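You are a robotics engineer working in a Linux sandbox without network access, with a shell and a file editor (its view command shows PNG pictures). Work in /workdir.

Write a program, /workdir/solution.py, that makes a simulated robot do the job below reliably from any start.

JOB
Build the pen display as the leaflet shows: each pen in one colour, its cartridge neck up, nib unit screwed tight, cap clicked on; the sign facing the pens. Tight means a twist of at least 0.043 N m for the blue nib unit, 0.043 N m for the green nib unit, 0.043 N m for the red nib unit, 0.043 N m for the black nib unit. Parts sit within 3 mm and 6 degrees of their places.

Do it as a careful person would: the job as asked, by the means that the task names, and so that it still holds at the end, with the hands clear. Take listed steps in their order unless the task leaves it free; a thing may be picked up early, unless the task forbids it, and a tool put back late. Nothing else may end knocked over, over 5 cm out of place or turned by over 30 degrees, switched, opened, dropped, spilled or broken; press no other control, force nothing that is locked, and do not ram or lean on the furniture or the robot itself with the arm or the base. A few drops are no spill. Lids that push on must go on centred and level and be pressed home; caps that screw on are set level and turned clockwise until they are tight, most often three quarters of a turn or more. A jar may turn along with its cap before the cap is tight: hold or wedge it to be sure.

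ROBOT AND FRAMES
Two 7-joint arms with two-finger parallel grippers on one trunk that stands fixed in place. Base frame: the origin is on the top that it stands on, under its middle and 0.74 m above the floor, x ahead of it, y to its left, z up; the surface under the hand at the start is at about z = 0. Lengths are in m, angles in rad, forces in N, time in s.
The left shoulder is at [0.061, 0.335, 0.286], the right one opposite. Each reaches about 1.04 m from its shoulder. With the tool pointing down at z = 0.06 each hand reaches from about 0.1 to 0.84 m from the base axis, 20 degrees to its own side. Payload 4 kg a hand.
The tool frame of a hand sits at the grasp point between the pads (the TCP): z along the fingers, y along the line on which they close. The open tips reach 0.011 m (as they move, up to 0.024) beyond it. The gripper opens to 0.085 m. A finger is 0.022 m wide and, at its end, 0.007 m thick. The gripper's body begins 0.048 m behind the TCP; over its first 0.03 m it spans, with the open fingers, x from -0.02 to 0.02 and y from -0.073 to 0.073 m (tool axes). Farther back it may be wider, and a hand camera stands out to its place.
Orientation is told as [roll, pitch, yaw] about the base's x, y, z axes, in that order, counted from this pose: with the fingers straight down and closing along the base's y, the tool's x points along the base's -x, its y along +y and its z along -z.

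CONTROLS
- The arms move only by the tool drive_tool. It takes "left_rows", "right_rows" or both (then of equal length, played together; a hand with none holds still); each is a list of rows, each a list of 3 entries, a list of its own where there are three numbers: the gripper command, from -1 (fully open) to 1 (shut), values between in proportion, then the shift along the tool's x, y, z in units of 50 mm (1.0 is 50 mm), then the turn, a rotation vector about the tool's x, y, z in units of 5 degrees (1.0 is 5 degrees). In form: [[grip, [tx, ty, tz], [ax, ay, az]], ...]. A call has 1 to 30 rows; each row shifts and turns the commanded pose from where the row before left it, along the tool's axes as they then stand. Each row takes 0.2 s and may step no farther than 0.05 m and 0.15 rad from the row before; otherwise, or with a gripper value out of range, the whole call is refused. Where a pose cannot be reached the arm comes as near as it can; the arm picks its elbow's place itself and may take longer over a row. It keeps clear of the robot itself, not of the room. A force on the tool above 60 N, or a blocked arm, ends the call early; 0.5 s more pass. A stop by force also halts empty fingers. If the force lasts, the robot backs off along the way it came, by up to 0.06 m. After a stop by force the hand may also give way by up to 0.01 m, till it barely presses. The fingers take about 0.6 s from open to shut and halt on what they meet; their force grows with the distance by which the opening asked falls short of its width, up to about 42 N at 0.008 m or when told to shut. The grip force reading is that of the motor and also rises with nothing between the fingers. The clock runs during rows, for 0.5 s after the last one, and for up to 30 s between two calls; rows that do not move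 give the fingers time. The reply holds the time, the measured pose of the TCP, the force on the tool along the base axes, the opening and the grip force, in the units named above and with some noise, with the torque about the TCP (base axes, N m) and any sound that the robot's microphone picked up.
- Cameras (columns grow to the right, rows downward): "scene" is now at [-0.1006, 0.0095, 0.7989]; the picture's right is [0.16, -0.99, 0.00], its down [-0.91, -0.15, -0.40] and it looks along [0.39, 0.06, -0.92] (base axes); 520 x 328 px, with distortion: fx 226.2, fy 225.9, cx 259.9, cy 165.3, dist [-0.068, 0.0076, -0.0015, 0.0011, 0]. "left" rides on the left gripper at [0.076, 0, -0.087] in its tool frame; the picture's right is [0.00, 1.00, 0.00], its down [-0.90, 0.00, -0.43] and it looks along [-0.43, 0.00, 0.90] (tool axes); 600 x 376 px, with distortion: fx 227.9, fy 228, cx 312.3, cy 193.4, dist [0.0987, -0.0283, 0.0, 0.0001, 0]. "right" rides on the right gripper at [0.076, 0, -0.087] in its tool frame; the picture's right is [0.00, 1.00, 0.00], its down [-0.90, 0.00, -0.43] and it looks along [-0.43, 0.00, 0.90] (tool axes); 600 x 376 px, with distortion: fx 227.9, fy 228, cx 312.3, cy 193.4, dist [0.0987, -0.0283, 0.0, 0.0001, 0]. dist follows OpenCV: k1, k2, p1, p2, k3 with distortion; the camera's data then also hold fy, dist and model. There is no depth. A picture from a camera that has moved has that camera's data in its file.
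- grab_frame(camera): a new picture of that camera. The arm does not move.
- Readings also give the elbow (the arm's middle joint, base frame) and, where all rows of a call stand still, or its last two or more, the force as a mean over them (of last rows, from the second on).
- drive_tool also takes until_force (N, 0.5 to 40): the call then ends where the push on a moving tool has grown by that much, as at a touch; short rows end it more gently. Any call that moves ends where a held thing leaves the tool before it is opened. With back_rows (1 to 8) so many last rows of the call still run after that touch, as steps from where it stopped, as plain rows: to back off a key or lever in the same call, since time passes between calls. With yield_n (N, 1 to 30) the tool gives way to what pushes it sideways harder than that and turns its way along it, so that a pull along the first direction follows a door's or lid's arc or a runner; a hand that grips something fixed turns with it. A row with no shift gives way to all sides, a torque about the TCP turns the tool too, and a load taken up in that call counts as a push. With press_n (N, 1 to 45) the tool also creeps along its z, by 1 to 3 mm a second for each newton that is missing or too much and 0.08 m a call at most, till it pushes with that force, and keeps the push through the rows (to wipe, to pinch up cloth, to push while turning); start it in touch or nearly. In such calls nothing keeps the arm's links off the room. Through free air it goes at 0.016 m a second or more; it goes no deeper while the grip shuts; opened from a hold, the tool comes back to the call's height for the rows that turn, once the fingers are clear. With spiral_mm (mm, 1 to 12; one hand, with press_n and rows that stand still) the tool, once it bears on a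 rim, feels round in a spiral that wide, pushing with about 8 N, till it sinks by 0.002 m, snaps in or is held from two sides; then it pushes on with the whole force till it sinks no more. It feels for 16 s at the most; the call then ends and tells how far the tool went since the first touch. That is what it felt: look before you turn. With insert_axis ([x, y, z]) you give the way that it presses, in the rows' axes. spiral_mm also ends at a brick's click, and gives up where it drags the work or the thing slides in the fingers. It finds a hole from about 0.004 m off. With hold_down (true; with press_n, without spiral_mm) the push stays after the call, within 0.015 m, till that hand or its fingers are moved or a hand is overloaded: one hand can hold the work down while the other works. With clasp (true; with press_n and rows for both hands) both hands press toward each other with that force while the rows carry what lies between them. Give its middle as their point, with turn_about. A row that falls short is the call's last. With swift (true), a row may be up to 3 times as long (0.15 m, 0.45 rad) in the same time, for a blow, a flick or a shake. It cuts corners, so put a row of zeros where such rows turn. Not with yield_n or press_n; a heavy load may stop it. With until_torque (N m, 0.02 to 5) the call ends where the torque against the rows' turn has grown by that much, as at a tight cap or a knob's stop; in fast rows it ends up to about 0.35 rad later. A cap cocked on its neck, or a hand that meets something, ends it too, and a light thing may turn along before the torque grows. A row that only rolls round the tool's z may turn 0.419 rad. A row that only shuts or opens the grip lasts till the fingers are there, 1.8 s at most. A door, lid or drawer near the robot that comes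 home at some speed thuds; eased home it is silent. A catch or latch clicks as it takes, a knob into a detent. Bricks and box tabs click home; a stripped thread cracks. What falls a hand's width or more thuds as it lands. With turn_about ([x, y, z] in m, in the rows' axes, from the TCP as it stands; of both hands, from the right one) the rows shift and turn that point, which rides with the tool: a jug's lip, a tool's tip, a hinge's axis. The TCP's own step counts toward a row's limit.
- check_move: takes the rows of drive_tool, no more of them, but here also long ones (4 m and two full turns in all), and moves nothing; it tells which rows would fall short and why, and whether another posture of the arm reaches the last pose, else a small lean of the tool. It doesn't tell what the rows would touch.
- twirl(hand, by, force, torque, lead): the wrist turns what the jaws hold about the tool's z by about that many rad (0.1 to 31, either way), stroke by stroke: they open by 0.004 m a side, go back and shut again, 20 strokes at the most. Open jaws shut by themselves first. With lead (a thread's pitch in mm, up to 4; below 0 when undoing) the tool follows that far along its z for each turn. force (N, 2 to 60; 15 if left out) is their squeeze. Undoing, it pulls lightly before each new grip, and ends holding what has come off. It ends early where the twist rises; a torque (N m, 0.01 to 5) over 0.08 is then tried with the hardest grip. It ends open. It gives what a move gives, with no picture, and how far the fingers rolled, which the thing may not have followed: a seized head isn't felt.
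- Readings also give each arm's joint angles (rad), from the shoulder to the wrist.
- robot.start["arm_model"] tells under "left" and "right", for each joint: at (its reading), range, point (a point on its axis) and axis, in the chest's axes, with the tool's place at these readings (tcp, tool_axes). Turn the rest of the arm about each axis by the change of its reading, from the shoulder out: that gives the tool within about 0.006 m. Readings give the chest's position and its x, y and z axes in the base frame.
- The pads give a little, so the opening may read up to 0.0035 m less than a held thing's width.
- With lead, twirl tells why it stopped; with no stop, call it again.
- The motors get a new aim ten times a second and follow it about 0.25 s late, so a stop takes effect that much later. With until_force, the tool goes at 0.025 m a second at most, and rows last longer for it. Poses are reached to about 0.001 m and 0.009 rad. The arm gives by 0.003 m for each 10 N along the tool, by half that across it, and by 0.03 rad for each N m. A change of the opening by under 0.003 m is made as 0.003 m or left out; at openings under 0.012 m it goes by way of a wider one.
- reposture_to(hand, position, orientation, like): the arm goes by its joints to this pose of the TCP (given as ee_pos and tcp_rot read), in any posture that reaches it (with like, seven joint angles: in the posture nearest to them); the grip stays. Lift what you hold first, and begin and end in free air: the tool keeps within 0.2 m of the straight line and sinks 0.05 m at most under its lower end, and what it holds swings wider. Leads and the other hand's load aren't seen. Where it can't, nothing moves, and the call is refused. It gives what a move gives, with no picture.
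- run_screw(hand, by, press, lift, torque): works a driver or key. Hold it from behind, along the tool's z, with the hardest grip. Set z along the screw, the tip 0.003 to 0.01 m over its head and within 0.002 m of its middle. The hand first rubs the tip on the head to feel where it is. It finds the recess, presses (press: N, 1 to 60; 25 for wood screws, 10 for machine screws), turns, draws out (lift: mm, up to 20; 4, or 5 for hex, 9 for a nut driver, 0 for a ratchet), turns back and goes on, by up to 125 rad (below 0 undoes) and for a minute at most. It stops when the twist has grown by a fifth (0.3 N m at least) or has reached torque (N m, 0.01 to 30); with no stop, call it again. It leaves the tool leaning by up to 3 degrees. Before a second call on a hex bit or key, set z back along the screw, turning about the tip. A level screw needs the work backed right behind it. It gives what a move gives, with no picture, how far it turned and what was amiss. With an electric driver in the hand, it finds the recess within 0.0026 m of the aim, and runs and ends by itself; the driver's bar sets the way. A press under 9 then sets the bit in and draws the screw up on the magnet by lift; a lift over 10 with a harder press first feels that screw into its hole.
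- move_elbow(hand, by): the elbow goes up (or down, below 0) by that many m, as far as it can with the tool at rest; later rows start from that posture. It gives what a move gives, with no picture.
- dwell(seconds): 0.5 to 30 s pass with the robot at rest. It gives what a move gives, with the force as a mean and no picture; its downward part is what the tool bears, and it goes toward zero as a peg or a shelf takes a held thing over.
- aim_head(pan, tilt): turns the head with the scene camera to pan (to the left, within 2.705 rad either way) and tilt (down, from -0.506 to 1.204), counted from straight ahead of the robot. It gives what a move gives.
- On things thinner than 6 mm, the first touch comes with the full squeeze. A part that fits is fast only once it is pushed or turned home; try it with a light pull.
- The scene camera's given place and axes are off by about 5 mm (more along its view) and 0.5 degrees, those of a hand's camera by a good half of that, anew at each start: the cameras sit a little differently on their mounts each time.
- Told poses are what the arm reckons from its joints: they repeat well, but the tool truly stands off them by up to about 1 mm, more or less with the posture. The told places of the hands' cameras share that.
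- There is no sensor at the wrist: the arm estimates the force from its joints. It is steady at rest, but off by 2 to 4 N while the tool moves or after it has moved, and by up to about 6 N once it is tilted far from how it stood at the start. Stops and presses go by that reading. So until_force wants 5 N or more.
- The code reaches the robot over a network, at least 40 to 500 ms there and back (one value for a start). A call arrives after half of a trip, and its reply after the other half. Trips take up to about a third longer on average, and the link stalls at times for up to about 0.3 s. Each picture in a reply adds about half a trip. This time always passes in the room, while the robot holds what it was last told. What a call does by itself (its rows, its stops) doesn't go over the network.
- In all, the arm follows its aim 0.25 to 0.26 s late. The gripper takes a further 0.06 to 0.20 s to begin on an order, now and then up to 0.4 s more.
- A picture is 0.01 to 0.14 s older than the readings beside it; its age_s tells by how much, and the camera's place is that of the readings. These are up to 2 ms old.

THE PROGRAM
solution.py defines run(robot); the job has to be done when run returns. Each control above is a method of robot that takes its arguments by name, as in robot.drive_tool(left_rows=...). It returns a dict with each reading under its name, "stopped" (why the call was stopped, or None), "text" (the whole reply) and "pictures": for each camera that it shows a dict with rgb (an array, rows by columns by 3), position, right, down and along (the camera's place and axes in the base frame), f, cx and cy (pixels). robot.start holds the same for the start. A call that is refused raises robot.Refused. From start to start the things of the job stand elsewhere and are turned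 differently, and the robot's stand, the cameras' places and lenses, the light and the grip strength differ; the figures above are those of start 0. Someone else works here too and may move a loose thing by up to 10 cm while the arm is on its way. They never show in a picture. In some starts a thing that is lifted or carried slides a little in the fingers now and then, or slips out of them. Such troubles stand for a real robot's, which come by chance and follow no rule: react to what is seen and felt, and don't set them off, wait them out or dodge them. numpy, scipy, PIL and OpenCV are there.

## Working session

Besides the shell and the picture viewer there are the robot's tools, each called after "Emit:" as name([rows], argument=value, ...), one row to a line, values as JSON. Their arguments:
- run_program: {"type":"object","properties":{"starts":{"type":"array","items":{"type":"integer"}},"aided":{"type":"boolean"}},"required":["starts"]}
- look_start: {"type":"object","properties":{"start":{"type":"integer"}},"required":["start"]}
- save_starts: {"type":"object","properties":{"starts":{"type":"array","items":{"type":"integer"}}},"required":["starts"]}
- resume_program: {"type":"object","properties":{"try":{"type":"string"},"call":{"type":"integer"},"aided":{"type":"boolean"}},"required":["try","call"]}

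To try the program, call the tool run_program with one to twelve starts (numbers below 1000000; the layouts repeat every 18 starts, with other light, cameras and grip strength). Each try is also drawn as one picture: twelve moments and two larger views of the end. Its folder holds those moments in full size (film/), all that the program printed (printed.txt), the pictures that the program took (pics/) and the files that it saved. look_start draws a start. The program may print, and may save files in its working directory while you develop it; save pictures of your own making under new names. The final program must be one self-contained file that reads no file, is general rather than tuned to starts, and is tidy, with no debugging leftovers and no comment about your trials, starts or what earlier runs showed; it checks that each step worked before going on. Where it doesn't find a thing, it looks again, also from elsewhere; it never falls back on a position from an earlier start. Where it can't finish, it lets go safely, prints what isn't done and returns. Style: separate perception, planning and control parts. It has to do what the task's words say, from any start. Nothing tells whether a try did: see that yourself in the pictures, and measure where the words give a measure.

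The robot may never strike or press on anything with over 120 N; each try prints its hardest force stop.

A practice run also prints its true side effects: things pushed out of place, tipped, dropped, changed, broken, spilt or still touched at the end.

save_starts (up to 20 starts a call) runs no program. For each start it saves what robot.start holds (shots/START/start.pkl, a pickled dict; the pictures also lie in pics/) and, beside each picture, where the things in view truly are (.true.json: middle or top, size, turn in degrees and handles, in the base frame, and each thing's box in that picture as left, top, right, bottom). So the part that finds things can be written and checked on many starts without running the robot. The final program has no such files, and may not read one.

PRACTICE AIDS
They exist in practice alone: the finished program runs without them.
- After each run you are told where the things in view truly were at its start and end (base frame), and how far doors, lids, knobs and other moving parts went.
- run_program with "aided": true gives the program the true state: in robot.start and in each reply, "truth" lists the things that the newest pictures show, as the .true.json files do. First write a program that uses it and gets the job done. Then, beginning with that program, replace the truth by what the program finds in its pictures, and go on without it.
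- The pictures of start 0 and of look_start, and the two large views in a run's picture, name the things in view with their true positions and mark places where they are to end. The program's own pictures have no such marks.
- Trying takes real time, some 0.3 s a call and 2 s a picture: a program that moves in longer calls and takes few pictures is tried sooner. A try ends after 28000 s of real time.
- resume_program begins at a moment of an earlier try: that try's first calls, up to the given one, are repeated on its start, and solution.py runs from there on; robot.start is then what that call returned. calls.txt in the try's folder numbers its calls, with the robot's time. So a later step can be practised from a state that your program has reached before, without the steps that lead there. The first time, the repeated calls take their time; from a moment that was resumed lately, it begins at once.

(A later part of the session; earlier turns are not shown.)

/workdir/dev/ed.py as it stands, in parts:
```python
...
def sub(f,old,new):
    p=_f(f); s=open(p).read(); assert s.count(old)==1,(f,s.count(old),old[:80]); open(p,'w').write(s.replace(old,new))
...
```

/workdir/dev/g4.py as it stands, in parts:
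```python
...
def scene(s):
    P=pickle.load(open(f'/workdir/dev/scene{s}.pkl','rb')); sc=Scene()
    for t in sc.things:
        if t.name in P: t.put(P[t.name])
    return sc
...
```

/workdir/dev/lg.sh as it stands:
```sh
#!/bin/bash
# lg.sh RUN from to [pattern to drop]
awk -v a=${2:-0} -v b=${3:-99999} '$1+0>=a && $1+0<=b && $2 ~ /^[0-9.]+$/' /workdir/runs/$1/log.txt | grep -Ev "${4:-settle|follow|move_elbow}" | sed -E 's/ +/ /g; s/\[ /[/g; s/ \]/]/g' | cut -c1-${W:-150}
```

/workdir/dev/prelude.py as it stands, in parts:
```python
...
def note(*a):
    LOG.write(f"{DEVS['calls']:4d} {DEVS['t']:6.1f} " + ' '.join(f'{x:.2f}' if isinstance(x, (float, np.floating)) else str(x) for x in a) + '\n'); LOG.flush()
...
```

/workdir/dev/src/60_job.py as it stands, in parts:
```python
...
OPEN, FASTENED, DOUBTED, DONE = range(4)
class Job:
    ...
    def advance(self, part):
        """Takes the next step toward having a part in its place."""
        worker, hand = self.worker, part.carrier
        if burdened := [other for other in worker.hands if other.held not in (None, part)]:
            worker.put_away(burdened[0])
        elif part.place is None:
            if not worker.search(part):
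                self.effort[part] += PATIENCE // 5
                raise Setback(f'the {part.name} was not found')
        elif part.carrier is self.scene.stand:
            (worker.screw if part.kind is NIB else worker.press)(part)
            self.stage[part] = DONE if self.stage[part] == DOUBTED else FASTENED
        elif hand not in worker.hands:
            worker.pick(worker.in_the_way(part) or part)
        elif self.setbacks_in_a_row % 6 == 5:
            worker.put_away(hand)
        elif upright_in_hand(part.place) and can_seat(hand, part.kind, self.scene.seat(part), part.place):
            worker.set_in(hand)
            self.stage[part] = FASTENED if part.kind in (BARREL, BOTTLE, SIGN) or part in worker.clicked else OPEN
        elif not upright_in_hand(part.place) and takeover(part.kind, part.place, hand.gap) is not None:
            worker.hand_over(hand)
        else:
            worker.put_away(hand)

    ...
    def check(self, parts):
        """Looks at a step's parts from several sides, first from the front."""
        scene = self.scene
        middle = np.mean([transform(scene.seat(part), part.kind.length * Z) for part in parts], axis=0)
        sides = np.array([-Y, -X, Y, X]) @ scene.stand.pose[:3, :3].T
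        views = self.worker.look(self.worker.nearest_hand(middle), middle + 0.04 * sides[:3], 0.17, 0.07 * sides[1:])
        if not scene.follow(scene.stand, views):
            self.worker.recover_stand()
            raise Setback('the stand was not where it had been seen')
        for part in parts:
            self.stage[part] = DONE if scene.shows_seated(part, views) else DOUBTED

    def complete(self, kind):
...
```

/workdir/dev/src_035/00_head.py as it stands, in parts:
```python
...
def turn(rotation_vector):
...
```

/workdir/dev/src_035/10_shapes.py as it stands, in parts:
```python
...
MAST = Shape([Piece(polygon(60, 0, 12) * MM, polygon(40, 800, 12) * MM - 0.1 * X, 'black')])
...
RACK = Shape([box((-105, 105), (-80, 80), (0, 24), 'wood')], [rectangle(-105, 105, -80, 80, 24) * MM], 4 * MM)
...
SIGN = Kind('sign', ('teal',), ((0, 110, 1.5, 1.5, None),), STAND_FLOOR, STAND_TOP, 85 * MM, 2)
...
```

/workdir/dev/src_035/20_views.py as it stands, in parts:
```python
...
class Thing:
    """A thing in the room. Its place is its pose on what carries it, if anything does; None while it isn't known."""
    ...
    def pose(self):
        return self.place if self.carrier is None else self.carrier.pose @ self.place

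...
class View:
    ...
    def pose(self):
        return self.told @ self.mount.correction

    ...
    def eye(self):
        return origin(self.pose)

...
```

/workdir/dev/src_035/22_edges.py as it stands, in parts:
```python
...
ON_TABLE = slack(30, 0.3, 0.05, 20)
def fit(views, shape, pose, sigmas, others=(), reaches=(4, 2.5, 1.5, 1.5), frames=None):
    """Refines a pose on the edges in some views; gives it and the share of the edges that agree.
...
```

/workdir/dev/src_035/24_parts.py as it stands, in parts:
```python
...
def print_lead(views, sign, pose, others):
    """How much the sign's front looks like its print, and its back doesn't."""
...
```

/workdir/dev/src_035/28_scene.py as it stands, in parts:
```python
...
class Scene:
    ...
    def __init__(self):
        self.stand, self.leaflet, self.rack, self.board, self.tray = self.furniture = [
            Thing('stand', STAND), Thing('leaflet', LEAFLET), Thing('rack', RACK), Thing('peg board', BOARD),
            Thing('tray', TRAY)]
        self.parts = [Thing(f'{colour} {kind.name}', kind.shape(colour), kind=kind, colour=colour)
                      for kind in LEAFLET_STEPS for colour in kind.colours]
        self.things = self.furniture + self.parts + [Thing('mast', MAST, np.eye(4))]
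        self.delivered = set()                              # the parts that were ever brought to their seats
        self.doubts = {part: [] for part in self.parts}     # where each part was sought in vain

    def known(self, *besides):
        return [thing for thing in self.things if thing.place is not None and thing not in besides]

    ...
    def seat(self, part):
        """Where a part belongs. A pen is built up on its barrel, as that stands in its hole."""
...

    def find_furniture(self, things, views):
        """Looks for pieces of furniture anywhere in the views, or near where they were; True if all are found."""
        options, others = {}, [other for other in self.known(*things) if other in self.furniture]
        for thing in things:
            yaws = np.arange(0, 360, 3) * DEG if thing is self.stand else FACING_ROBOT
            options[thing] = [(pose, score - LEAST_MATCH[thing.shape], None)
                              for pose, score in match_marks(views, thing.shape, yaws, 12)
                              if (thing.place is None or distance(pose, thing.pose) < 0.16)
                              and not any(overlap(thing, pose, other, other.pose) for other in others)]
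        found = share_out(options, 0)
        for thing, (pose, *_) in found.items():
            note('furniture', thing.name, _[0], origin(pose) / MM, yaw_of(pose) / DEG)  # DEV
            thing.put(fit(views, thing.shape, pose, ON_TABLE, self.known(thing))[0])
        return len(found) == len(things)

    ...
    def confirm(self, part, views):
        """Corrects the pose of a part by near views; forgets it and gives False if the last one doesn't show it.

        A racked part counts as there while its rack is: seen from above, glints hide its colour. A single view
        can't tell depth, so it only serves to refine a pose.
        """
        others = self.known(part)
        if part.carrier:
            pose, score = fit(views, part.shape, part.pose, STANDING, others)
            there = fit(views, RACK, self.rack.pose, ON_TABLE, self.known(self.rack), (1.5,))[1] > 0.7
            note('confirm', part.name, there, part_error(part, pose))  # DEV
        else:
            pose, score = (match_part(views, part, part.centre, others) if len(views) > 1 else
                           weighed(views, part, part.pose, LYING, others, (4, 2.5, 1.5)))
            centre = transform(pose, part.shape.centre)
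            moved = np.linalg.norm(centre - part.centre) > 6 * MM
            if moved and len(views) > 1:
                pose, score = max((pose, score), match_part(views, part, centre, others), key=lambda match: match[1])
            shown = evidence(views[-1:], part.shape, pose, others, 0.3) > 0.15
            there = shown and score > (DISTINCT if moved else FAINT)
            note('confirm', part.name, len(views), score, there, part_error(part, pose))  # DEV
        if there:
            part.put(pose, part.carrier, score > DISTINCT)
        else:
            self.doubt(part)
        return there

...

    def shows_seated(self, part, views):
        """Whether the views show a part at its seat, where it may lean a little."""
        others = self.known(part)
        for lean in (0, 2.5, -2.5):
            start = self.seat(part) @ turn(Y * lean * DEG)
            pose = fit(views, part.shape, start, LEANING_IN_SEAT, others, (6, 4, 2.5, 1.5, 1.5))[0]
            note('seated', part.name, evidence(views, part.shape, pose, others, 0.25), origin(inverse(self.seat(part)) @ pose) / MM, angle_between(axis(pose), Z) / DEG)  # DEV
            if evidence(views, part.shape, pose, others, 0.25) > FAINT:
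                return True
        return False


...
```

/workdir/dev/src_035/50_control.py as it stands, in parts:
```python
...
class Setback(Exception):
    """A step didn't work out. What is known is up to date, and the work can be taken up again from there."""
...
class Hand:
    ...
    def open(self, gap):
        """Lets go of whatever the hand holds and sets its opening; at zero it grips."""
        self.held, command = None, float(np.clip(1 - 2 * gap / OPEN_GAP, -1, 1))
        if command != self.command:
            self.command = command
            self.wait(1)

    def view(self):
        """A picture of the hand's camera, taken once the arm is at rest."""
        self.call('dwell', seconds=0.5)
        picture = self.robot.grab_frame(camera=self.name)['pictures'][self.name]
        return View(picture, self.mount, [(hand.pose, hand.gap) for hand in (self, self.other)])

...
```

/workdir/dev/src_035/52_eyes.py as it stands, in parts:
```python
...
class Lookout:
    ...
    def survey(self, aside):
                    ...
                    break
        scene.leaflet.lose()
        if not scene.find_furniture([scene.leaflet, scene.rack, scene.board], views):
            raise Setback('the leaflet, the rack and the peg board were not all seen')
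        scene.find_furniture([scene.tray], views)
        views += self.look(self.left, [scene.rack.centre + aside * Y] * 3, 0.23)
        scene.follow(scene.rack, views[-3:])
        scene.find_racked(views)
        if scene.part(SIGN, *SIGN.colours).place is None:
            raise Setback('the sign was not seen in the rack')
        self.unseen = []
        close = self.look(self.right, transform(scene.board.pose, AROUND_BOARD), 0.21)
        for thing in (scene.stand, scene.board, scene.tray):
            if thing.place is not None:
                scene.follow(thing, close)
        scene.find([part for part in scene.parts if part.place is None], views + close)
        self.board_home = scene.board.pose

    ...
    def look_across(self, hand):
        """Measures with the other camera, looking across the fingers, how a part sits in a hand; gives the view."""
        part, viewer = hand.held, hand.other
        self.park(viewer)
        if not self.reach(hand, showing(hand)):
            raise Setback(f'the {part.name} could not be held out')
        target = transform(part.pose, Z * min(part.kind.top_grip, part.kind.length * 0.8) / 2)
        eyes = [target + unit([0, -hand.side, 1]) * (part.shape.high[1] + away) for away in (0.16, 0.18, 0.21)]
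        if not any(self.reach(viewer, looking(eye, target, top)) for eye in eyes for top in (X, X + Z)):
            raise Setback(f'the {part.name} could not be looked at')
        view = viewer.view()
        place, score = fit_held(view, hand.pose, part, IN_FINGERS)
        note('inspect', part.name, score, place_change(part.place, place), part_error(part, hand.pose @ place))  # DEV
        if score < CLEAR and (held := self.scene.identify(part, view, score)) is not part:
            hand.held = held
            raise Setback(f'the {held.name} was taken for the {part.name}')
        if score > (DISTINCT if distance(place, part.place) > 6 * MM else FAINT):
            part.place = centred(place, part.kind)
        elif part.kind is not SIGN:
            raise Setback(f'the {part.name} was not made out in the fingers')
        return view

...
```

```bash
cd /workdir; cat dev/src/44_grasps*
```

```text
STAND_OFF = 75 * MM                     # from how far a hand comes straight up to a part
STATION = np.array([0.33, 0, 0.26])     # where the hands meet, to look at a part or to pass it on
AMPLE = 4 * MM                          # room beside the fingers beyond which more is no better
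BOARD_LEEWAY = 38 * MM                  # how far from its first place the peg board may be left
PEG_GAP = 26 * MM


@dataclass(frozen=True, eq=False)
class Grip:
    """A way to hold a part: the tool's pose in the part's frame, and a cost for how far it is from the best way."""
    cost: float
    tool: np.ndarray
    width: float
    opening: float

    def tips(self):
        """Points around the ends of the open fingers, in the part's frame."""
        return transform(self.tool, [(x, side * (self.opening / 2 + y), fingertip(self.opening))
                                     for x in np.linspace(-11, 11, 5) * MM for y in (0, 7.5 * MM) for side in (-1, 1)])


@dataclass
class Approach:
    """A pose of a hand at a part, to which it comes along its fingers from a pose that stands off."""
    cost: float
    hand: object
    tool: np.ndarray
    stand_off: np.ndarray


@dataclass
class Grasp(Approach):
    """A grip applied to a part where it is, with the room that the fingers have there."""
    grip: Grip
    room: float


@dataclass
class Drag(Approach):
    """A stroke of the shut fingertips that moves a lying part, by rolling or by pushing it."""
    stroke: np.ndarray
    move: np.ndarray
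    rolling: bool


def top_grip(kind, extra=0.0, yaw=0.0, pitch=0.0):
    """The tool's pose over a part's upper end, the fingers closing along a direction, and the width that they meet."""
    height = kind.top_grip + extra
    width = kind.width(height, kind.length)
    tips = pose_along(Z * height, -Z, heading(yaw + np.pi / 2)) @ turn(Y * pitch)
    return tips @ shift(-Z * fingertip(width)), width


def yaws_of(kind):
    """The turns about its axis at which a part presents itself alike to the fingers."""
    return np.linspace(0, 2 * np.pi, kind.flats or 12, endpoint=False)


def upright_in_hand(place):
    """Whether a part at a place in the fingers points its lower end away from the hand."""
    return axis(place)[2] < -np.cos(42 * DEG) and abs(axis(place)[1]) < 0.25


def takeover(kind, place, gap):
    """The other hand's pose, in the holding tool's frame, for taking a part by its upper end; None without room."""
    holder = [Thing('gripper', gripper(round(gap / MM)), np.eye(4)), Thing('wrist', WRIST, np.eye(4))]
    for extra in np.array([0, 2, 4, 6]) * MM:
        tool, width = top_grip(kind, extra, np.pi / 2)
        tool = pose_along(origin(place), axis(place), Y) @ tool
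        poses = [tool @ shift(-Z * back) for back in (0, 0.02)]
        points = np.vstack([swept(poses, tool_points(round(width / MM) + more, True)) for more in (0, 14)])
        if clearance(points, holder, 2.5 * MM) > 2.4 * MM:
            return tool
    return None


@functools.cache
def top_grips(kind):
    """The ways to take a part by its upper end. Leaning ones serve where an upright hand can't reach."""
    spares = (30, 14) if kind is SIGN else (14, 8)
    return [Grip(extra / 4 + abs(pitch) / 12 + spares.index(spare), *top_grip(kind, extra * MM, yaw, pitch * DEG),
                 kind.width(kind.top_grip, kind.length) + spare * MM)
            for extra, yaw, pitch, spare in itertools.product((0, 4), yaws_of(kind), range(-36, 37, 12), spares)]


@functools.cache
def side_grips(kind):
    """The ways to pinch a part from the side, its frame's x pointing down. The best leave its upper end free."""
    grips, best = [], min(kind.top_grip - 14 * MM, kind.length / 2)
    heights = best + np.array([0, -3, -6, -10, -16, 3, 8, 14, 20, 27]) * MM
    for height, pitch, depth, flip in itertools.product(heights, (0, 15, -15, 30, -30), (6, 3.5, 1.5), (1, -1)):
        width = kind.width(height - 11 * MM, height + 11 * MM)
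        if not -3 * MM < height < kind.length - 3 * MM or (depth == 1.5) != (width < 8 * MM) or width < 6 * MM:
            continue
        tool = (pose_along(Z * height, X, flip * Z) @ turn(Y * pitch * DEG)
                @ shift(Z * (depth * MM - fingertip(width))))
        blocking = takeover(kind, inverse(shift(Z * 2 * MM) @ tool), width) is None
        cost = abs(height - best) / (10 * MM) + abs(pitch) / 20 + (depth == 3.5) + 6 * blocking
        for roll, spare, aside in itertools.product((0, 15, -15, 30, -30), (16, 11, 7), (0, 2.5, -2.5)):
            if spare > 7 or not aside:
                grips.append(Grip(cost + abs(roll) / 15 + (16 - spare) / 6 + abs(aside) / 3,
                                  turn(Z * roll * DEG) @ tool @ shift(Y * aside * MM), width, width + spare * MM))
    return grips


def crowding(room):
    """The cost of leaving the fingers little room."""
    return 0.5 * ((AMPLE - room) / MM) ** 2


def rough_grasps(kind, pose, things, most=np.inf):
    """Grips on a part, judged by the room at the fingertips alone: least cost, own cost, grip and tool pose."""
    frames = [(pose, top_grips(kind))]
    if axis(pose)[2] < 0.8 and kind is not SIGN:
        frames.append((pose_along(origin(pose), axis(pose), -Z), side_grips(kind)))
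    options = []
    for frame, grips in frames:
        grips = [grip for grip in grips if grip.cost < most]
        tools, tips = frame @ [grip.tool for grip in grips], transform(frame, [grip.tips for grip in grips])
        rooms = clearances(tips.reshape(-1, 3), things, AMPLE).reshape(len(grips), -1).min(1)
        rooms = np.minimum(rooms, tips[..., 2].min(1) + 1.5 * MM)
        tilts = np.arccos(np.clip(-tools[:, 2, 2], -1, 1)) / DEG
        costs = [grip.cost for grip in grips] + np.maximum(tilts - 15, 0) / 15
        options += [(costs[i] + crowding(rooms[i]), costs[i], grips[i], tools[i])
                    for i in np.flatnonzero((rooms > 0) & (tilts < 50))]
    return sorted(options, key=lambda option: option[0])


def room_for(tool, grip, things):
    """How far the fingers stay from other things as they come in and close."""
    wide, shut = (tool_points(round(gap / MM), True) for gap in (grip.opening, grip.width))
    room = AMPLE
    for points, back in ((wide, 0), (shut, 0), (wide, 0.012), (wide, 0.03), (wide, 0.05)):
        points = transform(tool @ shift(-Z * back), points)
        room = clearance(points, things, min(room, points[:, 2].min() + 1.5 * MM))
        if room < 0:
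            break
    return room


def column(hand):
    """The base and the upper arm of a parked hand, as an obstacle."""
    return Thing('column', COLUMN, shift(hand.arm.shoulder * [1, 1, 0]))


def stand_off(hand, tool, gap, things):
    """The nearest pose behind a tool's pose that is free enough to travel to; None if there is none."""
    body = tool_points(round(gap / MM), False)
    if clearance(transform(tool, body), [column(hand.other)], MARGIN) < MARGIN:
        return None
    for back in STAND_OFF + np.arange(4) * 25 * MM:
        pose = tool @ shift(-Z * back)
        room = clearance(transform(pose, body), things + [column(hand.other)], MARGIN)
        if room < 2 * MM or hand.arm.ease(pose) < 0:
            break
        if room == MARGIN:
            return pose
    return None


def effort(hand, tool):
    """The cost of working at a pose with a hand, which should keep to its own side and off the other arm's base."""
    apart = np.linalg.norm((origin(tool) - hand.other.arm.shoulder)[:2])
    return awkwardness(hand, tool) + 20 * max(-hand.side * origin(tool)[1], 0) + 100 * max(0.16 - apart, 0)


def repeats(tool, tried):
    """How often a pose much like this one has been tried."""
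    return sum(np.abs(tool - other)[:3, :3].max() < 0.2 and distance(tool, other) < 8 * MM for other in tried)


def bar(found):
    """The cost that an approach has to beat to be among the best few."""
    return found[5].cost if len(found) > 5 else np.inf


def seat_yaws(kind):
    return [0.0] if kind is SIGN else yaws_of(kind)


def can_seat(hand, kind, seat, place):
    """Whether a hand can bring a part at a place in its fingers to a seat."""
    return any(awkwardness(hand, seat @ turn(Z * yaw) @ inverse(place)) < np.inf for yaw in seat_yaws(kind))


def plan_grasps(hands, part, seat, things, tried=()):
    """The best few ways to pick a part up on its way to a seat, the best first."""
    kind, found = part.kind, []
    near = [thing for thing in things if np.linalg.norm(thing.centre - part.centre) < thing.shape.radius + 0.3]
    takers = [hand.other for hand in hands if can_seat(hand.other, kind, seat, inverse(top_grip(kind)[0]))]
    for least, cost, grip, tool in rough_grasps(kind, part.pose, near):
        if least > bar(found):
            break
        able = [hand for hand in hands if least + effort(hand, tool) < bar(found)]
        if not able or (room := room_for(tool, grip, near)) < 0:
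            continue
        for hand in able:
            if (outer := stand_off(hand, tool, grip.opening, near + [part])) is not None:
                place = inverse(grip.tool)
                direct = can_seat(hand, kind, seat, place) if upright_in_hand(place) else hand.other in takers
                total = cost + crowding(room) + effort(hand, tool) + 3 * repeats(tool, tried) + 8 * (not direct)
                total += constraint(hand, seat @ grip.tool) if kind is SIGN else 0
                found.append(Grasp(total, hand, tool, outer, grip, room))
        found.sort(key=lambda grasp: grasp.cost)
    return found[:12]


def gripped(place, kind, gap, sense=1):
    """A part's place once the fingers have closed and turned its flats to them.

    A barrel that keeps the fingers wider than its flats do sits turned between them, in one sense or the other.
    """
    place = pose_along(origin(place) * [1, 0, 1], axis(place) * [1, 0, 1], Y if place[1, 0] > 0 else -Y)
    twist = np.interp(gap / MM, [17.4, 18.2, 19, 19.3], [0, 9, 16, 30]) * DEG if kind is BARREL else 0
    return place @ turn(Z * sense * twist)


def drag_moves(hands, part, things):
    """Level shifts along or across a lying part that lead, by one or two, to where it is easier to grasp."""
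    def slides(start, line, lengths):
        for way in (line, -line):
            for length in range(4, lengths[-1] + 1, 4):
                if clearance(body + start + length * MM * way, things, AMPLE) < leeway:
                    break
                if length in lengths:
                    yield length * MM * way

    def cost_after(*moves):
        least = np.inf
        for cost, _, _, tool in rough_grasps(part.kind, shift(sum(moves)) @ part.pose, things, 2.5)[:12]:
            if cost + 1 < least:
                least = min(least, cost + min(effort(hand, tool) for hand in hands))
        return least + sum(2 + np.linalg.norm(move) / (30 * MM) for move in moves)

    body = transform(part.pose, part.shape.hull(4 * MM))
    body = body[body[:, 2] > body[:, 2].min() + 5 * MM]
    leeway, options = min(clearance(body, things, AMPLE), 0) - 0.7 * MM, []
    yaw = np.arctan2(axis(part.pose)[1], axis(part.pose)[0])
    lengths = ((12, 20, 32, 48, 68, 96), (8, 12, 16, 24, 36, 52))
    for quarter, askew in ((0, 0), (0, 12), (0, -12), (1, 0), (1, 20), (1, -20)):
        first, second = (heading(yaw + angle * DEG) for angle in (90 * quarter + askew, 90 - 90 * quarter))
        for move in slides(0, first, lengths[quarter]):
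            cost = cost_after(move)
            if cost > 8:
                cost = min([cost] + [cost_after(move, more) for more in slides(move, second, lengths[1 - quarter])])
            options.append((cost + abs(askew) / 12, move))
    return sorted((option for option in options if option[0] < np.inf), key=lambda option: option[0])


class Face:
    """The end of the shut fingers, turned for a stroke: its frame has x ahead and z down, and leans away."""

    def __init__(self, ahead, quarter, lean, sway):
        self.cost = lean / 20 + abs(sway) / 15
        self.frame = pose_along(np.zeros(3), -Z, ahead) @ turn(-Y * lean * DEG) @ turn(X * sway * DEG)
        self.tool = self.frame @ turn(Z * quarter * 90 * DEG) @ shift(-Z * fingertip(0))
        self.half_length, half_width = np.roll([11 * MM, 7.5 * MM], quarter)
        self.lowest = -np.sign(self.frame[2, 1].round(3)) * half_width


def rolls(part, move, face):
    """Ways to roll a part sideways under the fingertips, as far as their end is long: cost, tool, stroke and move."""
    low, high, radius, *_ = max(part.kind.profile, key=lambda section: section[2] + (section[1] - section[0]) / 20)
    ahead, (forward, sideways, _) = unit(move), face.frame[:3, :3].T
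    middle = transform(part.pose, Z * (low + high) / 2 * MM)
    contact = middle + radius * MM * unit(np.cross(forward, np.cross(Z, ahead)))
    for length, aside in itertools.product(np.array([19, 13, 9, 5]) * MM, np.array([0, 5, -5]) * MM):
        if length < 2 * face.half_length and abs(ahead @ axis(part.pose)) < 0.1:
            rolled = min(length - 1 * MM, np.linalg.norm(move))
            place = contact + (face.half_length - length) * forward + (aside - face.lowest) * sideways
            yield (abs(aside) / (8 * MM) + 3 * (np.linalg.norm(move) / rolled - 1), shift(place) @ face.tool,
                   rolled * (ahead + forward), rolled * ahead)


def lead(points, ahead, part):
    """How far some points can go in a direction before the first of them meets a part."""
    local = inverse(part.pose)
    return 100 * (part.shape.cast(transform(local, part.centre - 100 * ahead), transform(local, points))[1].min() - 1)


def pushes(part, move, face):
    """Ways to push a part from behind with the fingertips: cost, tool, stroke and move.

    A push is the better, the less the place of the contact depends on the fingers' exact height.
    """
    ahead, fingers = unit(move), tool_points(0, True)
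    fingers = transform(face.tool, fingers[fingers[:, 2] > 0])
    top = transform(part.pose, part.shape.hull(2 * MM))[:, 2].max()
    for depth, aside in itertools.product((14, 11, 8, 6), (0, 3, -3, 6, -6)):
        place = part.centre - 0.08 * ahead + aside * MM * np.cross(Z, ahead)
        place[2] = max(top - depth * MM, 3 * MM) - fingers[:, 2].min()
        soonest, latest = (lead(fingers + place + rise * MM * Z, ahead, part) for rise in (-1, 3))
        if latest < min(soonest + 12 * MM, 0.1):
            cost = abs(aside) / 4 + (14 - depth) / 4 + (latest - soonest) / (4 * MM)
            tool = shift(place + (soonest - 2.5 * MM) * ahead) @ face.tool
            yield cost, tool, move + (latest - soonest + 3.5 * MM) * ahead, move


def room_along(tool, stroke, sinking, things):
    """How far the shut fingers stay from other things as they come in, make a stroke and leave."""
    room, points = AMPLE, tool_points(0, True)
    for depths, group in (((sinking,), points[points[:, 2] > -25 * MM][::3]), ((sinking, -0.02, -0.05), points)):
        poses = [shift(share * stroke) @ tool @ shift(Z * depth) for depth in depths for share in np.linspace(0, 1, 5)]
        if room > 0:
            room = clearance(swept(poses, group), things, room)
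    return room


def plan_drags(hands, part, things, tried):
    """The best few ways to bring a hemmed-in part into the open, the best first."""
    near = [thing for thing in things if np.linalg.norm(thing.centre - part.centre) < thing.shape.radius + 0.35]
    options, found = [], []
    for later, wanted in drag_moves(hands, part, near)[:12]:
        for turns in itertools.product(range(4), (0, 20, 35), (0, 12, -12, 25, -25)):
            face = Face(unit(wanted), *turns)
            options += [(later + face.cost + effort(hand, shift(part.centre) @ face.tool), hand, wanted, face)
                        for hand in hands]
    for least, hand, wanted, face in sorted(options, key=lambda option: option[0]):
        if least >= bar(found):
            break
        ways = [(*way, method is rolls) for method in (pushes, rolls) for way in method(part, wanted, face)]
        for cost, tool, stroke, move, rolling in ways:
            cost += least + 3 * repeats(tool, tried)
            if cost < bar(found) and (room := room_along(tool, stroke, 2 * MM * rolling, near)) > 0.5 * MM:
                outers = [stand_off(hand, end, 0, near) for end in (tool, shift(stroke) @ tool)]
                if all(outer is not None for outer in outers) and hand.arm.ease(shift(stroke) @ tool) > 0:
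                    found.append(Drag(cost + crowding(room) / 2, hand, tool, outers[0], stroke, move, rolling))
                    found.sort(key=lambda drag: drag.cost)
    return found[:8]


def rides(part, board):
    """Whether a part rests on the peg board, and so moves with it."""
    return board.clearance(np.array([[*part.centre[:2], BOARD_TOP / 2]]))[0] < 0


def board_moves(part, board, home, things):
    """Shifts that take the peg board away from a part, the most helpful first.

    They leave the board near its home, and shove no other part into a corner.
    """
    def gap(body, move):
        return min(board.clearance(body - move).min(), 0.05)

    fixed, options = [thing for thing in things if thing.kind is None], []
    own, *lying = [transform(thing.pose, thing.shape.hull(4 * MM)) for thing in [part] + things
                   if thing.kind and not rides(thing, board)]
    outline = transform(board.pose, BOARD.hull(8 * MM))
    leeway = min(clearance(outline, fixed, 8 * MM), 5 * MM)
    for angle, length in itertools.product(np.arange(0, 360, 22.5) * DEG, (20, 30, 40)):
        move = heading(yaw_of(board.pose) + angle) * length * MM
        shoved = [body + move for body in lying if gap(body, move) < min(gap(body, 0), 3 * MM) - 1 * MM]
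        if (np.linalg.norm(origin(board.pose) + move - origin(home)) < BOARD_LEEWAY
                and gap(own, move) > gap(own, 0) + 12 * MM
                and clearance(np.vstack([outline + move / 2, outline + move]), fixed, 8 * MM) >= leeway
                and all(clearance(body, fixed, 0.02) == 0.02 for body in shoved)):
            options.append((12 * MM * len(shoved) - gap(own, move), move))
    return [move for _, move in sorted(options, key=lambda option: option[0])]


def plan_board_shifts(hands, part, board, home, things):
    """Ways to slide the peg board, by one of its pegs, away from a part that lies beside it; the best first."""
    grip, found = Grip(0, np.eye(4), PEG_WIDTH + 2 * AMPLE, PEG_GAP), []
    staying = [thing for thing in things + [part] if not (thing.kind and rides(thing, board))]
    moves = board_moves(part, board, home, things + [column(hand) for hand in hands])
    for (rank, move), peg, yaw in itertools.product(enumerate(moves[:3]), np.vstack(ROWS), yaws_of(BARREL)):
        top = transform(board.pose, peg + (BOARD_TOP + 4 * MM) * Z)
        tool = pose_along(top, -Z, heading(yaw)) @ shift(-Z * fingertip(PEG_WIDTH))
        cost = rank + np.linalg.norm(np.cross(top - origin(board.pose), unit(move))) / (30 * MM)
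        hand = min(hands, key=lambda hand: effort(hand, tool))
        cost += max(effort(hand, end) for end in (tool, shift(move) @ tool))
        if (cost < bar(found) and room_for(tool, grip, things + [part, board]) > 2.5 * MM
                and all(room_for(shift(share * move) @ tool, grip, staying) > 2.5 * MM for share in (0.5, 1))
                and (outer := stand_off(hand, tool, PEG_GAP, things)) is not None):
            found.append(Drag(cost, hand, tool, outer, move, move, False))
            found.sort(key=lambda drag: drag.cost)
    return found[:8]


def showing(hand):
    """The pose in which a hand holds its part out at the station for the other hand's camera."""
    return pose_along(STATION, [0, -hand.side, -1], X) @ shift(-origin(hand.held.place))


def offering(hand):
    """The pose in which a hand that holds a part from the side points it at the other hand."""
    place = hand.held.place
    lean = np.arccos(-axis(place)[2]) / 2
    inward = np.array([0, -hand.side * np.sin(lean), -np.cos(lean)])
    return pose_along(STATION, inward, np.sign(axis(place)[0]) * Z) @ shift(-origin(place))


def corner_first(seat, side, tilt, across, along, height):
    """A pose of the sign that is tilted about a lower corner and shifted from its seat; in degrees and millimetres."""
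    corner = side * Y * SIGN.shape(*SIGN.colours).high[1]
    return (seat @ shift(corner + np.array([across, side * along, height]) * MM) @ turn(-side * X * tilt * DEG)
            @ shift(-corner))


def seatings(hands, kind, seat, place, opening, things):
    """The hands, and the turns about its axis, with which a part at a place in the fingers can be brought to a seat."""
    options = []
    for hand, yaw in itertools.product(hands, seat_yaws(kind)):
        tool = seat @ turn(Z * yaw) @ inverse(place)
        room = clearance(transform(tool, tool_points(round(opening / MM), True)), things, 20 * MM)
        cost = max(awkwardness(hand, shift(Z * rise) @ tool) for rise in (0, 0.08)) + (20 - room / MM) / 8
        if room > 2 * MM and cost < np.inf:
            options.append((cost + 5 * distance(hand.pose, tool), hand, yaw))
    return [option[1:] for option in sorted(options, key=lambda option: option[0])]


def free_places(hand, things):
    """Poses of the tool that bring its part to rest on a clear bit of the table, the nearest first."""
    part = hand.held
    along = Z if upright_in_hand(part.place) else X
    level = pose_along(np.zeros(3), along, Y) @ inverse(pose_along(origin(part.place), axis(part.place), Y))
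    level = level if level[2, 2] < 0 else turn(X * np.pi) @ level
    hull = transform(level @ part.place, part.shape.hull(4 * MM))
    level = shift(-np.r_[hull.mean(0)[:2], hull[:, 2].min()]) @ level
    spots = np.mgrid[0.16:0.45:0.02, -0.5:0.51:0.02, :1].reshape(3, -1).T
    room = clearances(spots + 5 * MM * Z, things, 0.075)
    ease = np.array([hand.arm.ease(pose_along(spot, -Z, X)) for spot in spots])
    costs = np.linalg.norm(spots - origin(hand.pose), axis=1) + 20 * (0.075 - room) + 10 * np.maximum(0.04 - ease, 0)
    tools = [shift(spot) @ turn(Z * yaw) @ level for spot in spots[np.argsort(costs)[:24:3]] for yaw in yaws_of(BARREL)]
    body = np.vstack([tool_points(round(hand.gap / MM) + 12, False), transform(part.place, part.shape.hull(4 * MM))])
    return [tool for tool in tools
            if awkwardness(hand, tool) < 2 and clearance(transform(tool, body), things, 0.01) > 0.005]
```

```bash
cd /workdir; cat > /tmp/fix.py <<'EOF'
exec(open('/workdir/dev/ed.py').read())
sub('28_scene', '''    def find_furniture(self, things, views):''', '''    def backward(self, part):
        """Whether a part is the sign, with its print turned the other way than the display asks."""
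        return part.kind is SIGN and part.pose[:3, 0] @ self.seat(part)[:3, 0] < 0

    def find_furniture(self, things, views):''')
sub('28_scene', '''            there = fit(views, RACK, self.rack.pose, ON_TABLE, self.known(self.rack), (1.5,))[1] > 0.7
''', '''            there = fit(views, part.carrier.shape, part.carrier.pose, ON_TABLE, self.known(part.carrier), (1.5,))[1] > 0.7
''')
sub('28_scene', '''    def shows_seated(self, part, views):''', '''    def heed_print(self, views):
        """Corrects which way the sign faces, if the views show its print on what was taken for its back."""
        sign = self.sign
        note('print', print_lead(views, sign, sign.pose, self.known(sign)))  # DEV
        if print_lead(views, sign, sign.pose, self.known(sign)) < -0.05:
            sign.place = sign.place @ turn(Z * np.pi)

    def shows_seated(self, part, views):''')
sub('28_scene', '''        self.things = self.furniture + self.parts + [Thing('mast', MAST, np.eye(4))]
''', '''        self.sign = self.part(SIGN, *SIGN.colours)
        self.things = self.furniture + self.parts + [Thing('mast', MAST, np.eye(4))]
''')
sub('52_eyes', '''        if scene.part(SIGN, *SIGN.colours).place is None:
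            raise Setback('the sign was not seen in the rack')
''', '''        if scene.sign.place is None:
            raise Setback('the sign was not seen in the rack')
        scene.heed_print(views)
''')
sub('52_eyes', '''        view = viewer.view()
        place, score''', '''        view = viewer.view()
        if part.kind is SIGN:
            self.scene.heed_print([view])
        place, score''')
sub('60_job', '''        elif part.carrier is self.scene.stand:
''', '''        elif part.carrier is self.scene.stand and not self.scene.backward(part):
''')
sub('60_job', '''        for part in parts:
            self.stage[part] = DONE if scene.shows_seated(part, views) else DOUBTED
''', '''        if scene.sign in parts:
            scene.heed_print(views)
        for part in parts:
            self.stage[part] = OPEN if scene.backward(part) else DONE if scene.shows_seated(part, views) else DOUBTED
''')
EOF
python /tmp/fix.py; awk 'length>120 && !/# DEV/' dev/src/*; cat dev/src/20_views.py; cat dev/prelude.py | sed -n 1,200p
```

```text
            there = fit(views, part.carrier.shape, part.carrier.pose, ON_TABLE, self.known(part.carrier), (1.5,))[1] > 0.7


# ======================================================================================================
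# Perception
# ======================================================================================================

@dataclass(eq=False)
class Thing:
    """A thing in the room. Its place is its pose on what carries it, if anything does; None while it isn't known."""
    name: str
    shape: Shape
    place: np.ndarray = None
    carrier: object = None
    kind: Kind = None
    colour: str = None
    last_seen: np.ndarray = None

    @property
    def pose(self):
        return self.place if self.carrier is None else self.carrier.pose @ self.place

    def put(self, pose, carrier=None, sure=True):
        """Notes where the thing is and what carries it. A guess doesn't overrule where it was last seen for sure."""
        self.place, self.carrier = pose if carrier is None else inverse(carrier.pose) @ pose, carrier
        if sure or self.last_seen is None:
            self.last_seen = self.centre

    def lose(self):
        """Notes that it isn't known any more where the thing is."""
        if self.carrier:
            self.last_seen = self.centre
        self.place = self.carrier = None

    @property
    def centre(self):
        return transform(self.pose, self.shape.centre)

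    def clearance(self, points):
        return self.shape.clearance(transform(inverse(self.pose), points))

    def hides(self, eye, points, margin):
        """For each point, whether the thing stands between it and the eye."""
        rays, toward = unit(points - eye), self.centre - eye
        near = np.linalg.norm(np.cross(rays, toward), axis=1) < self.shape.radius + margin
        if near.any():
            local = inverse(self.pose)
            near[near] = self.shape.cast(transform(local, eye), transform(local, points[near]), margin)[1] < 1
        return near


COLOURS = {'blue': (57, 80, 142), 'green': (54, 116, 64), 'red': (161, 50, 53), 'purple': (107, 60, 145),
           'orange': (187, 101, 30), 'gold': (170, 125, 45), 'teal': (40, 105, 115), 'wood': (213, 168, 121),
           'black': (55, 52, 50), 'white': (210, 205, 195), 'grey': (150, 150, 150)}


def balanced(image):
    """The image with its colour cast taken out and its grey surfaces, mostly the table, brought to one level."""
    pixels = image[::4, ::4].reshape(-1, 3)
    top = pixels.max(1)
    grey = pixels[(pixels.min(1) > 0.67 * top) & (top > 0.6 * np.median(top)) & (top < 250)]
    if len(grey) < 100:
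        return image
    return image * np.float32(140 / np.median(grey.mean(1)) / np.median(grey / grey.mean(1, keepdims=True), axis=0))


def shade(image, material):
    """For each pixel, how near its tint is to a material's; brightness counts for black and white alone."""
    levels = np.log(image + 8) - np.log(np.float32(COLOURS[material]) + 8)
    brightness = levels @ np.float32([1 / 3] * 3)
    tint = levels - brightness[..., None]
    return brightness * {'black': -0.6, 'white': 0.3}.get(material, 0) - np.sqrt((tint * tint) @ np.float32([1] * 3))


def likeness(image, material):
    """For each pixel, how much more it looks like a material than the table and the wood do."""
    return shade(image, material) - shade(np.float32([COLOURS['grey'], COLOURS['wood']]), material).max()


def softened(difference):
    return difference / (np.abs(difference) + 0.1)


class Mount:
    """How a hand camera truly sits, against where the robot says it does."""

    def __init__(self):
        self.correction = np.eye(4)
        self.calibrated = False


class View:
    """A hand camera's picture, with the tools' poses and openings at that time; the first tool carries it."""

    def __init__(self, picture, mount, tools):
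        self.told = pose_along(picture['position'], picture['along'], picture['right'])
        self.mount, self.tools = mount, tools
        self.focal = np.array([picture['f'], picture.get('fy', picture['f'])])
        self.middle = np.array([picture['cx'], picture['cy']])
        self.distortion = np.array(picture.get('dist', np.zeros(5)), float)
        self.image = balanced(cv2.GaussianBlur(picture['rgb'].astype(np.float32), (0, 0), 0.6))
        self.masks = {}

    @property
    def pose(self):
        return self.told @ self.mount.correction

    @property
    def eye(self):
        return origin(self.pose)

    def project(self, points):
        """The pixels at which points in the base frame appear."""
        local = transform(inverse(self.pose), points)
        flat = np.clip(local[..., :2] / np.maximum(local[..., 2:], 1e-4), -1.6, 1.6)
        x, y = flat[..., 0], flat[..., 1]
        k1, k2, p1, p2, k3 = self.distortion
        square = np.minimum(x * x + y * y, 2.6)
        gain = 1 + square * (k1 + square * (k2 + square * k3)) + 2 * p1 * y + 2 * p2 * x
        return (flat * gain[..., None] + square[..., None] * [p2, p1]) * self.focal + self.middle

    @property
    def open_mask(self):
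        """The pixels that no gripper covers."""
        calibrated = self.mount.calibrated
        if calibrated not in self.masks:
            covered = np.zeros(self.image.shape[:2], np.uint8)
            for index, (tool, gap) in enumerate(self.tools):
                for piece in gripper(round(gap / MM)).pieces + (WRIST.pieces if index else []):
                    points = transform(tool, (piece.corners[:, None] + piece.corners[None]).reshape(-1, 3) / 2)
                    points = points[(points - self.eye) @ axis(self.pose) > 0.02]
                    if len(points) > 2:
                        cv2.fillConvexPoly(covered, cv2.convexHull(np.round(self.project(points)).astype(np.int32)), 1)
            covered[[0, -1]] = covered[:, [0, -1]] = 1
            reach = 5 if calibrated else 25
            self.masks[calibrated] = 1 - cv2.dilate(covered, np.ones((reach, reach), np.uint8))
        return self.masks[calibrated]

    def sees(self, points, others=(), margin=1.5 * MM):
        """For each point, whether it is in the picture and hidden by neither a gripper nor another thing."""
        seen = sample(self.open_mask, self.project(points)) > 0
        for thing in others:
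            seen[seen] = ~thing.hides(self.eye, points[seen], margin)
        return seen

    @functools.lru_cache(maxsize=40)
    def likeness(self, material):
        return likeness(self.image, material)


def sample(image, pixels):
    """An image's values at any array of pixel positions; zero outside it."""
    flat = pixels.reshape(-1, 2).astype(np.float32)
    padded = np.zeros((len(flat) // 1024 + 1, 1024, 2), np.float32)
    padded.reshape(-1, 2)[:len(flat)] = flat
    values = cv2.remap(image, padded, None, cv2.INTER_LINEAR)
    return values.reshape(-1, *image.shape[2:])[:len(flat)].reshape(pixels.shape[:-1] + image.shape[2:])

# ---------------------------------------------------------------- development hooks
import pickle, time, os, traceback
np.set_printoptions(suppress=True, precision=2, linewidth=200)
cv2.setNumThreads(1)
LOG = open('log.txt', 'w'); DEVS = dict(calls=0, t=0.0, truth={}, views=[], states={}, job=None, t0=time.time())
KN = {BARREL: 'pen barrel', CARTRIDGE: 'ink cartridge', NIB: 'nib unit', CAP: 'pen cap', BOTTLE: 'ink bottle'}
def note(*a):
    LOG.write(f"{DEVS['calls']:4d} {DEVS['t']:6.1f} " + ' '.join(f'{x:.2f}' if isinstance(x, (float, np.floating)) else str(x) for x in a) + '\n'); LOG.flush()
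_print = print
def print(*a):
    note("PRINT", *a)
    if not a[0].startswith("Setback"): _print(*a)
def tname(p): return 'pen sign' if p.kind is SIGN else p.colour + ' ' + KN[p.kind]
def part_error(part, pose):
    t = DEVS['truth'].get(tname(part)); c = transform(pose, part.shape.centre)
    return f'at {c * 1000} tilt {angle_between(axis(pose), Z) / DEG:.0f}' + (f" err {(c - t['centre']) * 1000} tt {t['tilt']}" if t else '')
def place_change(a, b):
    return f'd{(origin(b) - origin(a)) / MM} r{rotation_of(b @ inverse(a)) / DEG}'
def note_reply(hand, control, reply):
    extra = [l for l in reply['text'].split('\n') if 'heard' in l or 'out of reach' in l]
    st = reply['stopped']
    if extra or control in ('reposture_to', 'move_elbow') or (st and 'as much as was asked' not in st and 'twist' not in st):
        note('  !', hand.name, control, (st or '')[:160], [e[-110:] for e in extra], *([hand.joints, hand.other.joints] if 'reach' in str(extra) and control == 'drive_tool' else []))
def snapshot(job):
    sc = job.scene
    return dict(things={t.name: (t.place, getattr(t.carrier, 'name', None), t.last_seen) for t in sc.things},
                hands={h.name: (h.mount.correction, h.mount.calibrated, h.command, h.held and h.held.name) for h in job.worker.hands},
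                stage={p.name: v for p, v in job.stage.items()}, tried={p.name: list(v) for p, v in job.worker.tried.items()}, clicked=[p.name for p in job.worker.clicked], delivered=[p.name for p in sc.delivered], home=job.worker.board_home, truth=dict(DEVS['truth']))
def restore(job, st):
    by = {t.name: t for t in job.scene.things}; by.update({h.name: h for h in job.worker.hands})
    for n, (place, carrier, seen) in st['things'].items():
        by[n].place, by[n].carrier, by[n].last_seen = place, by.get(carrier), seen
    for n, (c, cal, cmd, held) in st['hands'].items():
        h = by[n]; h.mount.correction, h.mount.calibrated, h.command, h.held = c, cal, cmd, by.get(held)
    job.stage.update({by[n]: v for n, v in (st.get('stage') or {**dict.fromkeys(st['fastened'], FASTENED), **dict.fromkeys(st['done'], DONE)}).items()}); job.worker.tried.update({by[n]: v for n, v in st.get('tried', {}).items()}); DEVS['truth'].update(st['truth'])
    job.worker.unseen = []; job.worker.board_home = st.get('home', job.scene.board.pose)
    job.worker.clicked = {by[n] for n in st.get('clicked', ())}; job.scene.delivered = {by[n] for n in st.get('delivered', ())}
def dump():
    pickle.dump({k: DEVS[k] for k in ('views', 'states', 'model')}, open('state.pkl', 'wb'))
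def checkpoint(job):
    DEVS['states'][DEVS['calls']] = snapshot(job); dump()
    if STOP and STOP(job): raise SystemExit
def resumed(job):
    DEVS['job'] = job
    if RESUME:
        restore(job, pickle.load(open(RESUME[0], 'rb'))['states'][RESUME[1]]); DEVS['calls'] = RESUME[1]
    return bool(RESUME)
class watched:
    def __init__(self, robot):
        self.robot, self.start, self.Refused = robot, dict(robot.start), robot.Refused
        if RESUME:
            m = pickle.load(open(RESUME[0], 'rb'))['model']
            for k in m: self.start.setdefault(k, m[k])
        DEVS['model'] = {k: v for k, v in self.start.items() if k not in ('pictures', 'truth')}
    def __getattr__(self, name):
        def call(**k):
            r = getattr(self.robot, name)(**k); DEVS['calls'] += 1; DEVS['t'] = r.get('time_s', DEVS['t'])
            for t in r.get('truth', ()): DEVS['truth'][t['name']] = t
            if name == 'grab_frame':
                job = DEVS['job']; pic = {a: b for a, b in r['pictures'][k['camera']].items() if a != 'rgb'}
                DEVS['views'].append((DEVS['calls'], k['camera'], pic, {h.name: (h.pose, h.gap, h.joints) for h in job.worker.hands}, snapshot(job)))
            return r
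        return call
_run = run
def run(robot):
    try: _run(robot)
    except SystemExit: pass
    except Exception: note(traceback.format_exc()); raise
    finally: dump(); note('real', time.time() - DEVS['t0'], 'cpu', time.process_time())
```

```bash
cd /workdir; W=170 dev/lg.sh 035_start207 790 1000; W=170 dev/lg.sh 035_start207 1245 1290
```

```text
 803 1573.3 board right 26.90 [-30. 0.36 0.] [0. 0. 0.]
 823 1604.4 found green nib unit 0.63 at [384.12 -288.67 5.47] tilt 101
 823 1604.4 PRINT Setback: the peg board did not move.
 823 1604.4 == green nib unit 2
 831 1631.8 found red cap 0.67 at [280.5 -201.79 21.24] tilt 89
 841 1645.3 confirm green nib unit 2 0.26 True at [387. -291.25 9.99] tilt 106
 844 1650.3 take green nib unit right 4.97 2.26 3.18 28.20
 850 1659.9 shut 0.00 17.20 [-0.06 -0.25 1.35]
 872 1694.7 found green nib unit 0.56 at [384.02 -288.71 5.47] tilt 102
 872 1694.7 PRINT Setback: the fingers did not close on the green nib unit.
 872 1694.7 == green nib unit 3
 873 1702.3 ! left reposture_to []
 876 1710.4 ! right reposture_to []
 892 1751.2 board left 0.00 [-30. 0.35 0.] [0. 0. 0.]
 914 1786.8 found purple ink bottle 0.72 at [343.56 -223.16 40.94] tilt 0
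 914 1786.8 found blue cap 0.74 at [262.81 -318.82 21.72] tilt 90
 914 1786.8 found green nib unit 0.61 at [384.29 -288.5 5.52] tilt 101
 914 1786.8 PRINT Setback: the peg board did not move.
 914 1786.8 == green nib unit 4
 924 1824.6 found black cap 0.67 at [210.79 -144.93 20.95] tilt 89
 932 1836.7 board left 0.00 [-29.97 1.33 0.] [0. 0. 0.]
 956 1876.2 found purple ink bottle 0.71 at [344.2 -229.25 40.93] tilt 0
 956 1876.2 found green nib unit 0.61 at [384.18 -288.54 5.44] tilt 101
 956 1876.2 PRINT Setback: the peg board did not move.
 956 1876.2 == green nib unit 5
 966 1910.0 found black cap 0.67 at [208.51 -158.07 20.23] tilt 91
 975 1925.3 board left 10.50 [-29.99 0.66 0.] [-29.9 1. 0.2]
 999 1964.7 found green nib unit 0.61 at [384.23 -288.54 5.61] tilt 102
 999 1964.7 == green nib unit 6
1255 2492.1 shut 17.90 17.50 [0.26 -0.03 0.8]
1257 2495.1 == red cap 3
1262 2503.2 PRINT Setback: the red cap could not be looked at.
1262 2503.2 == red cap 4
1264 2506.2 PRINT Setback: the red cap could not be looked at.
1264 2506.2 == red cap 5
1265 2513.6 ! right reposture_to []
1268 2521.3 ! left reposture_to []
1275 2530.9 inspect red cap 0.74 d[-0.24 -0.16 1.55] r[-0.01 -0.38 0.] at [330.04 15.89 277.25] tilt 45
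1279 2536.4 inspect2 0.75 d[0. -0.66 -0.] r[0.6 -0. 0.] d[-0.14 -0. 0.02] r[0. 0.03 -0.]
1285 2545.5 barrel 1.00 [-0.75 -0.67 -0.]
1285 2545.5 hover left [0.13 -0.47 0.03]
1285 2545.5 own view 0.75 [-0.95 0.24] d[-0.36 -0.64 0.32] r[0.92 3.26 0.01]
1290 2555.2 lowered red cap [0. 0. 0.] [0.42 -0.65 0.98]
```

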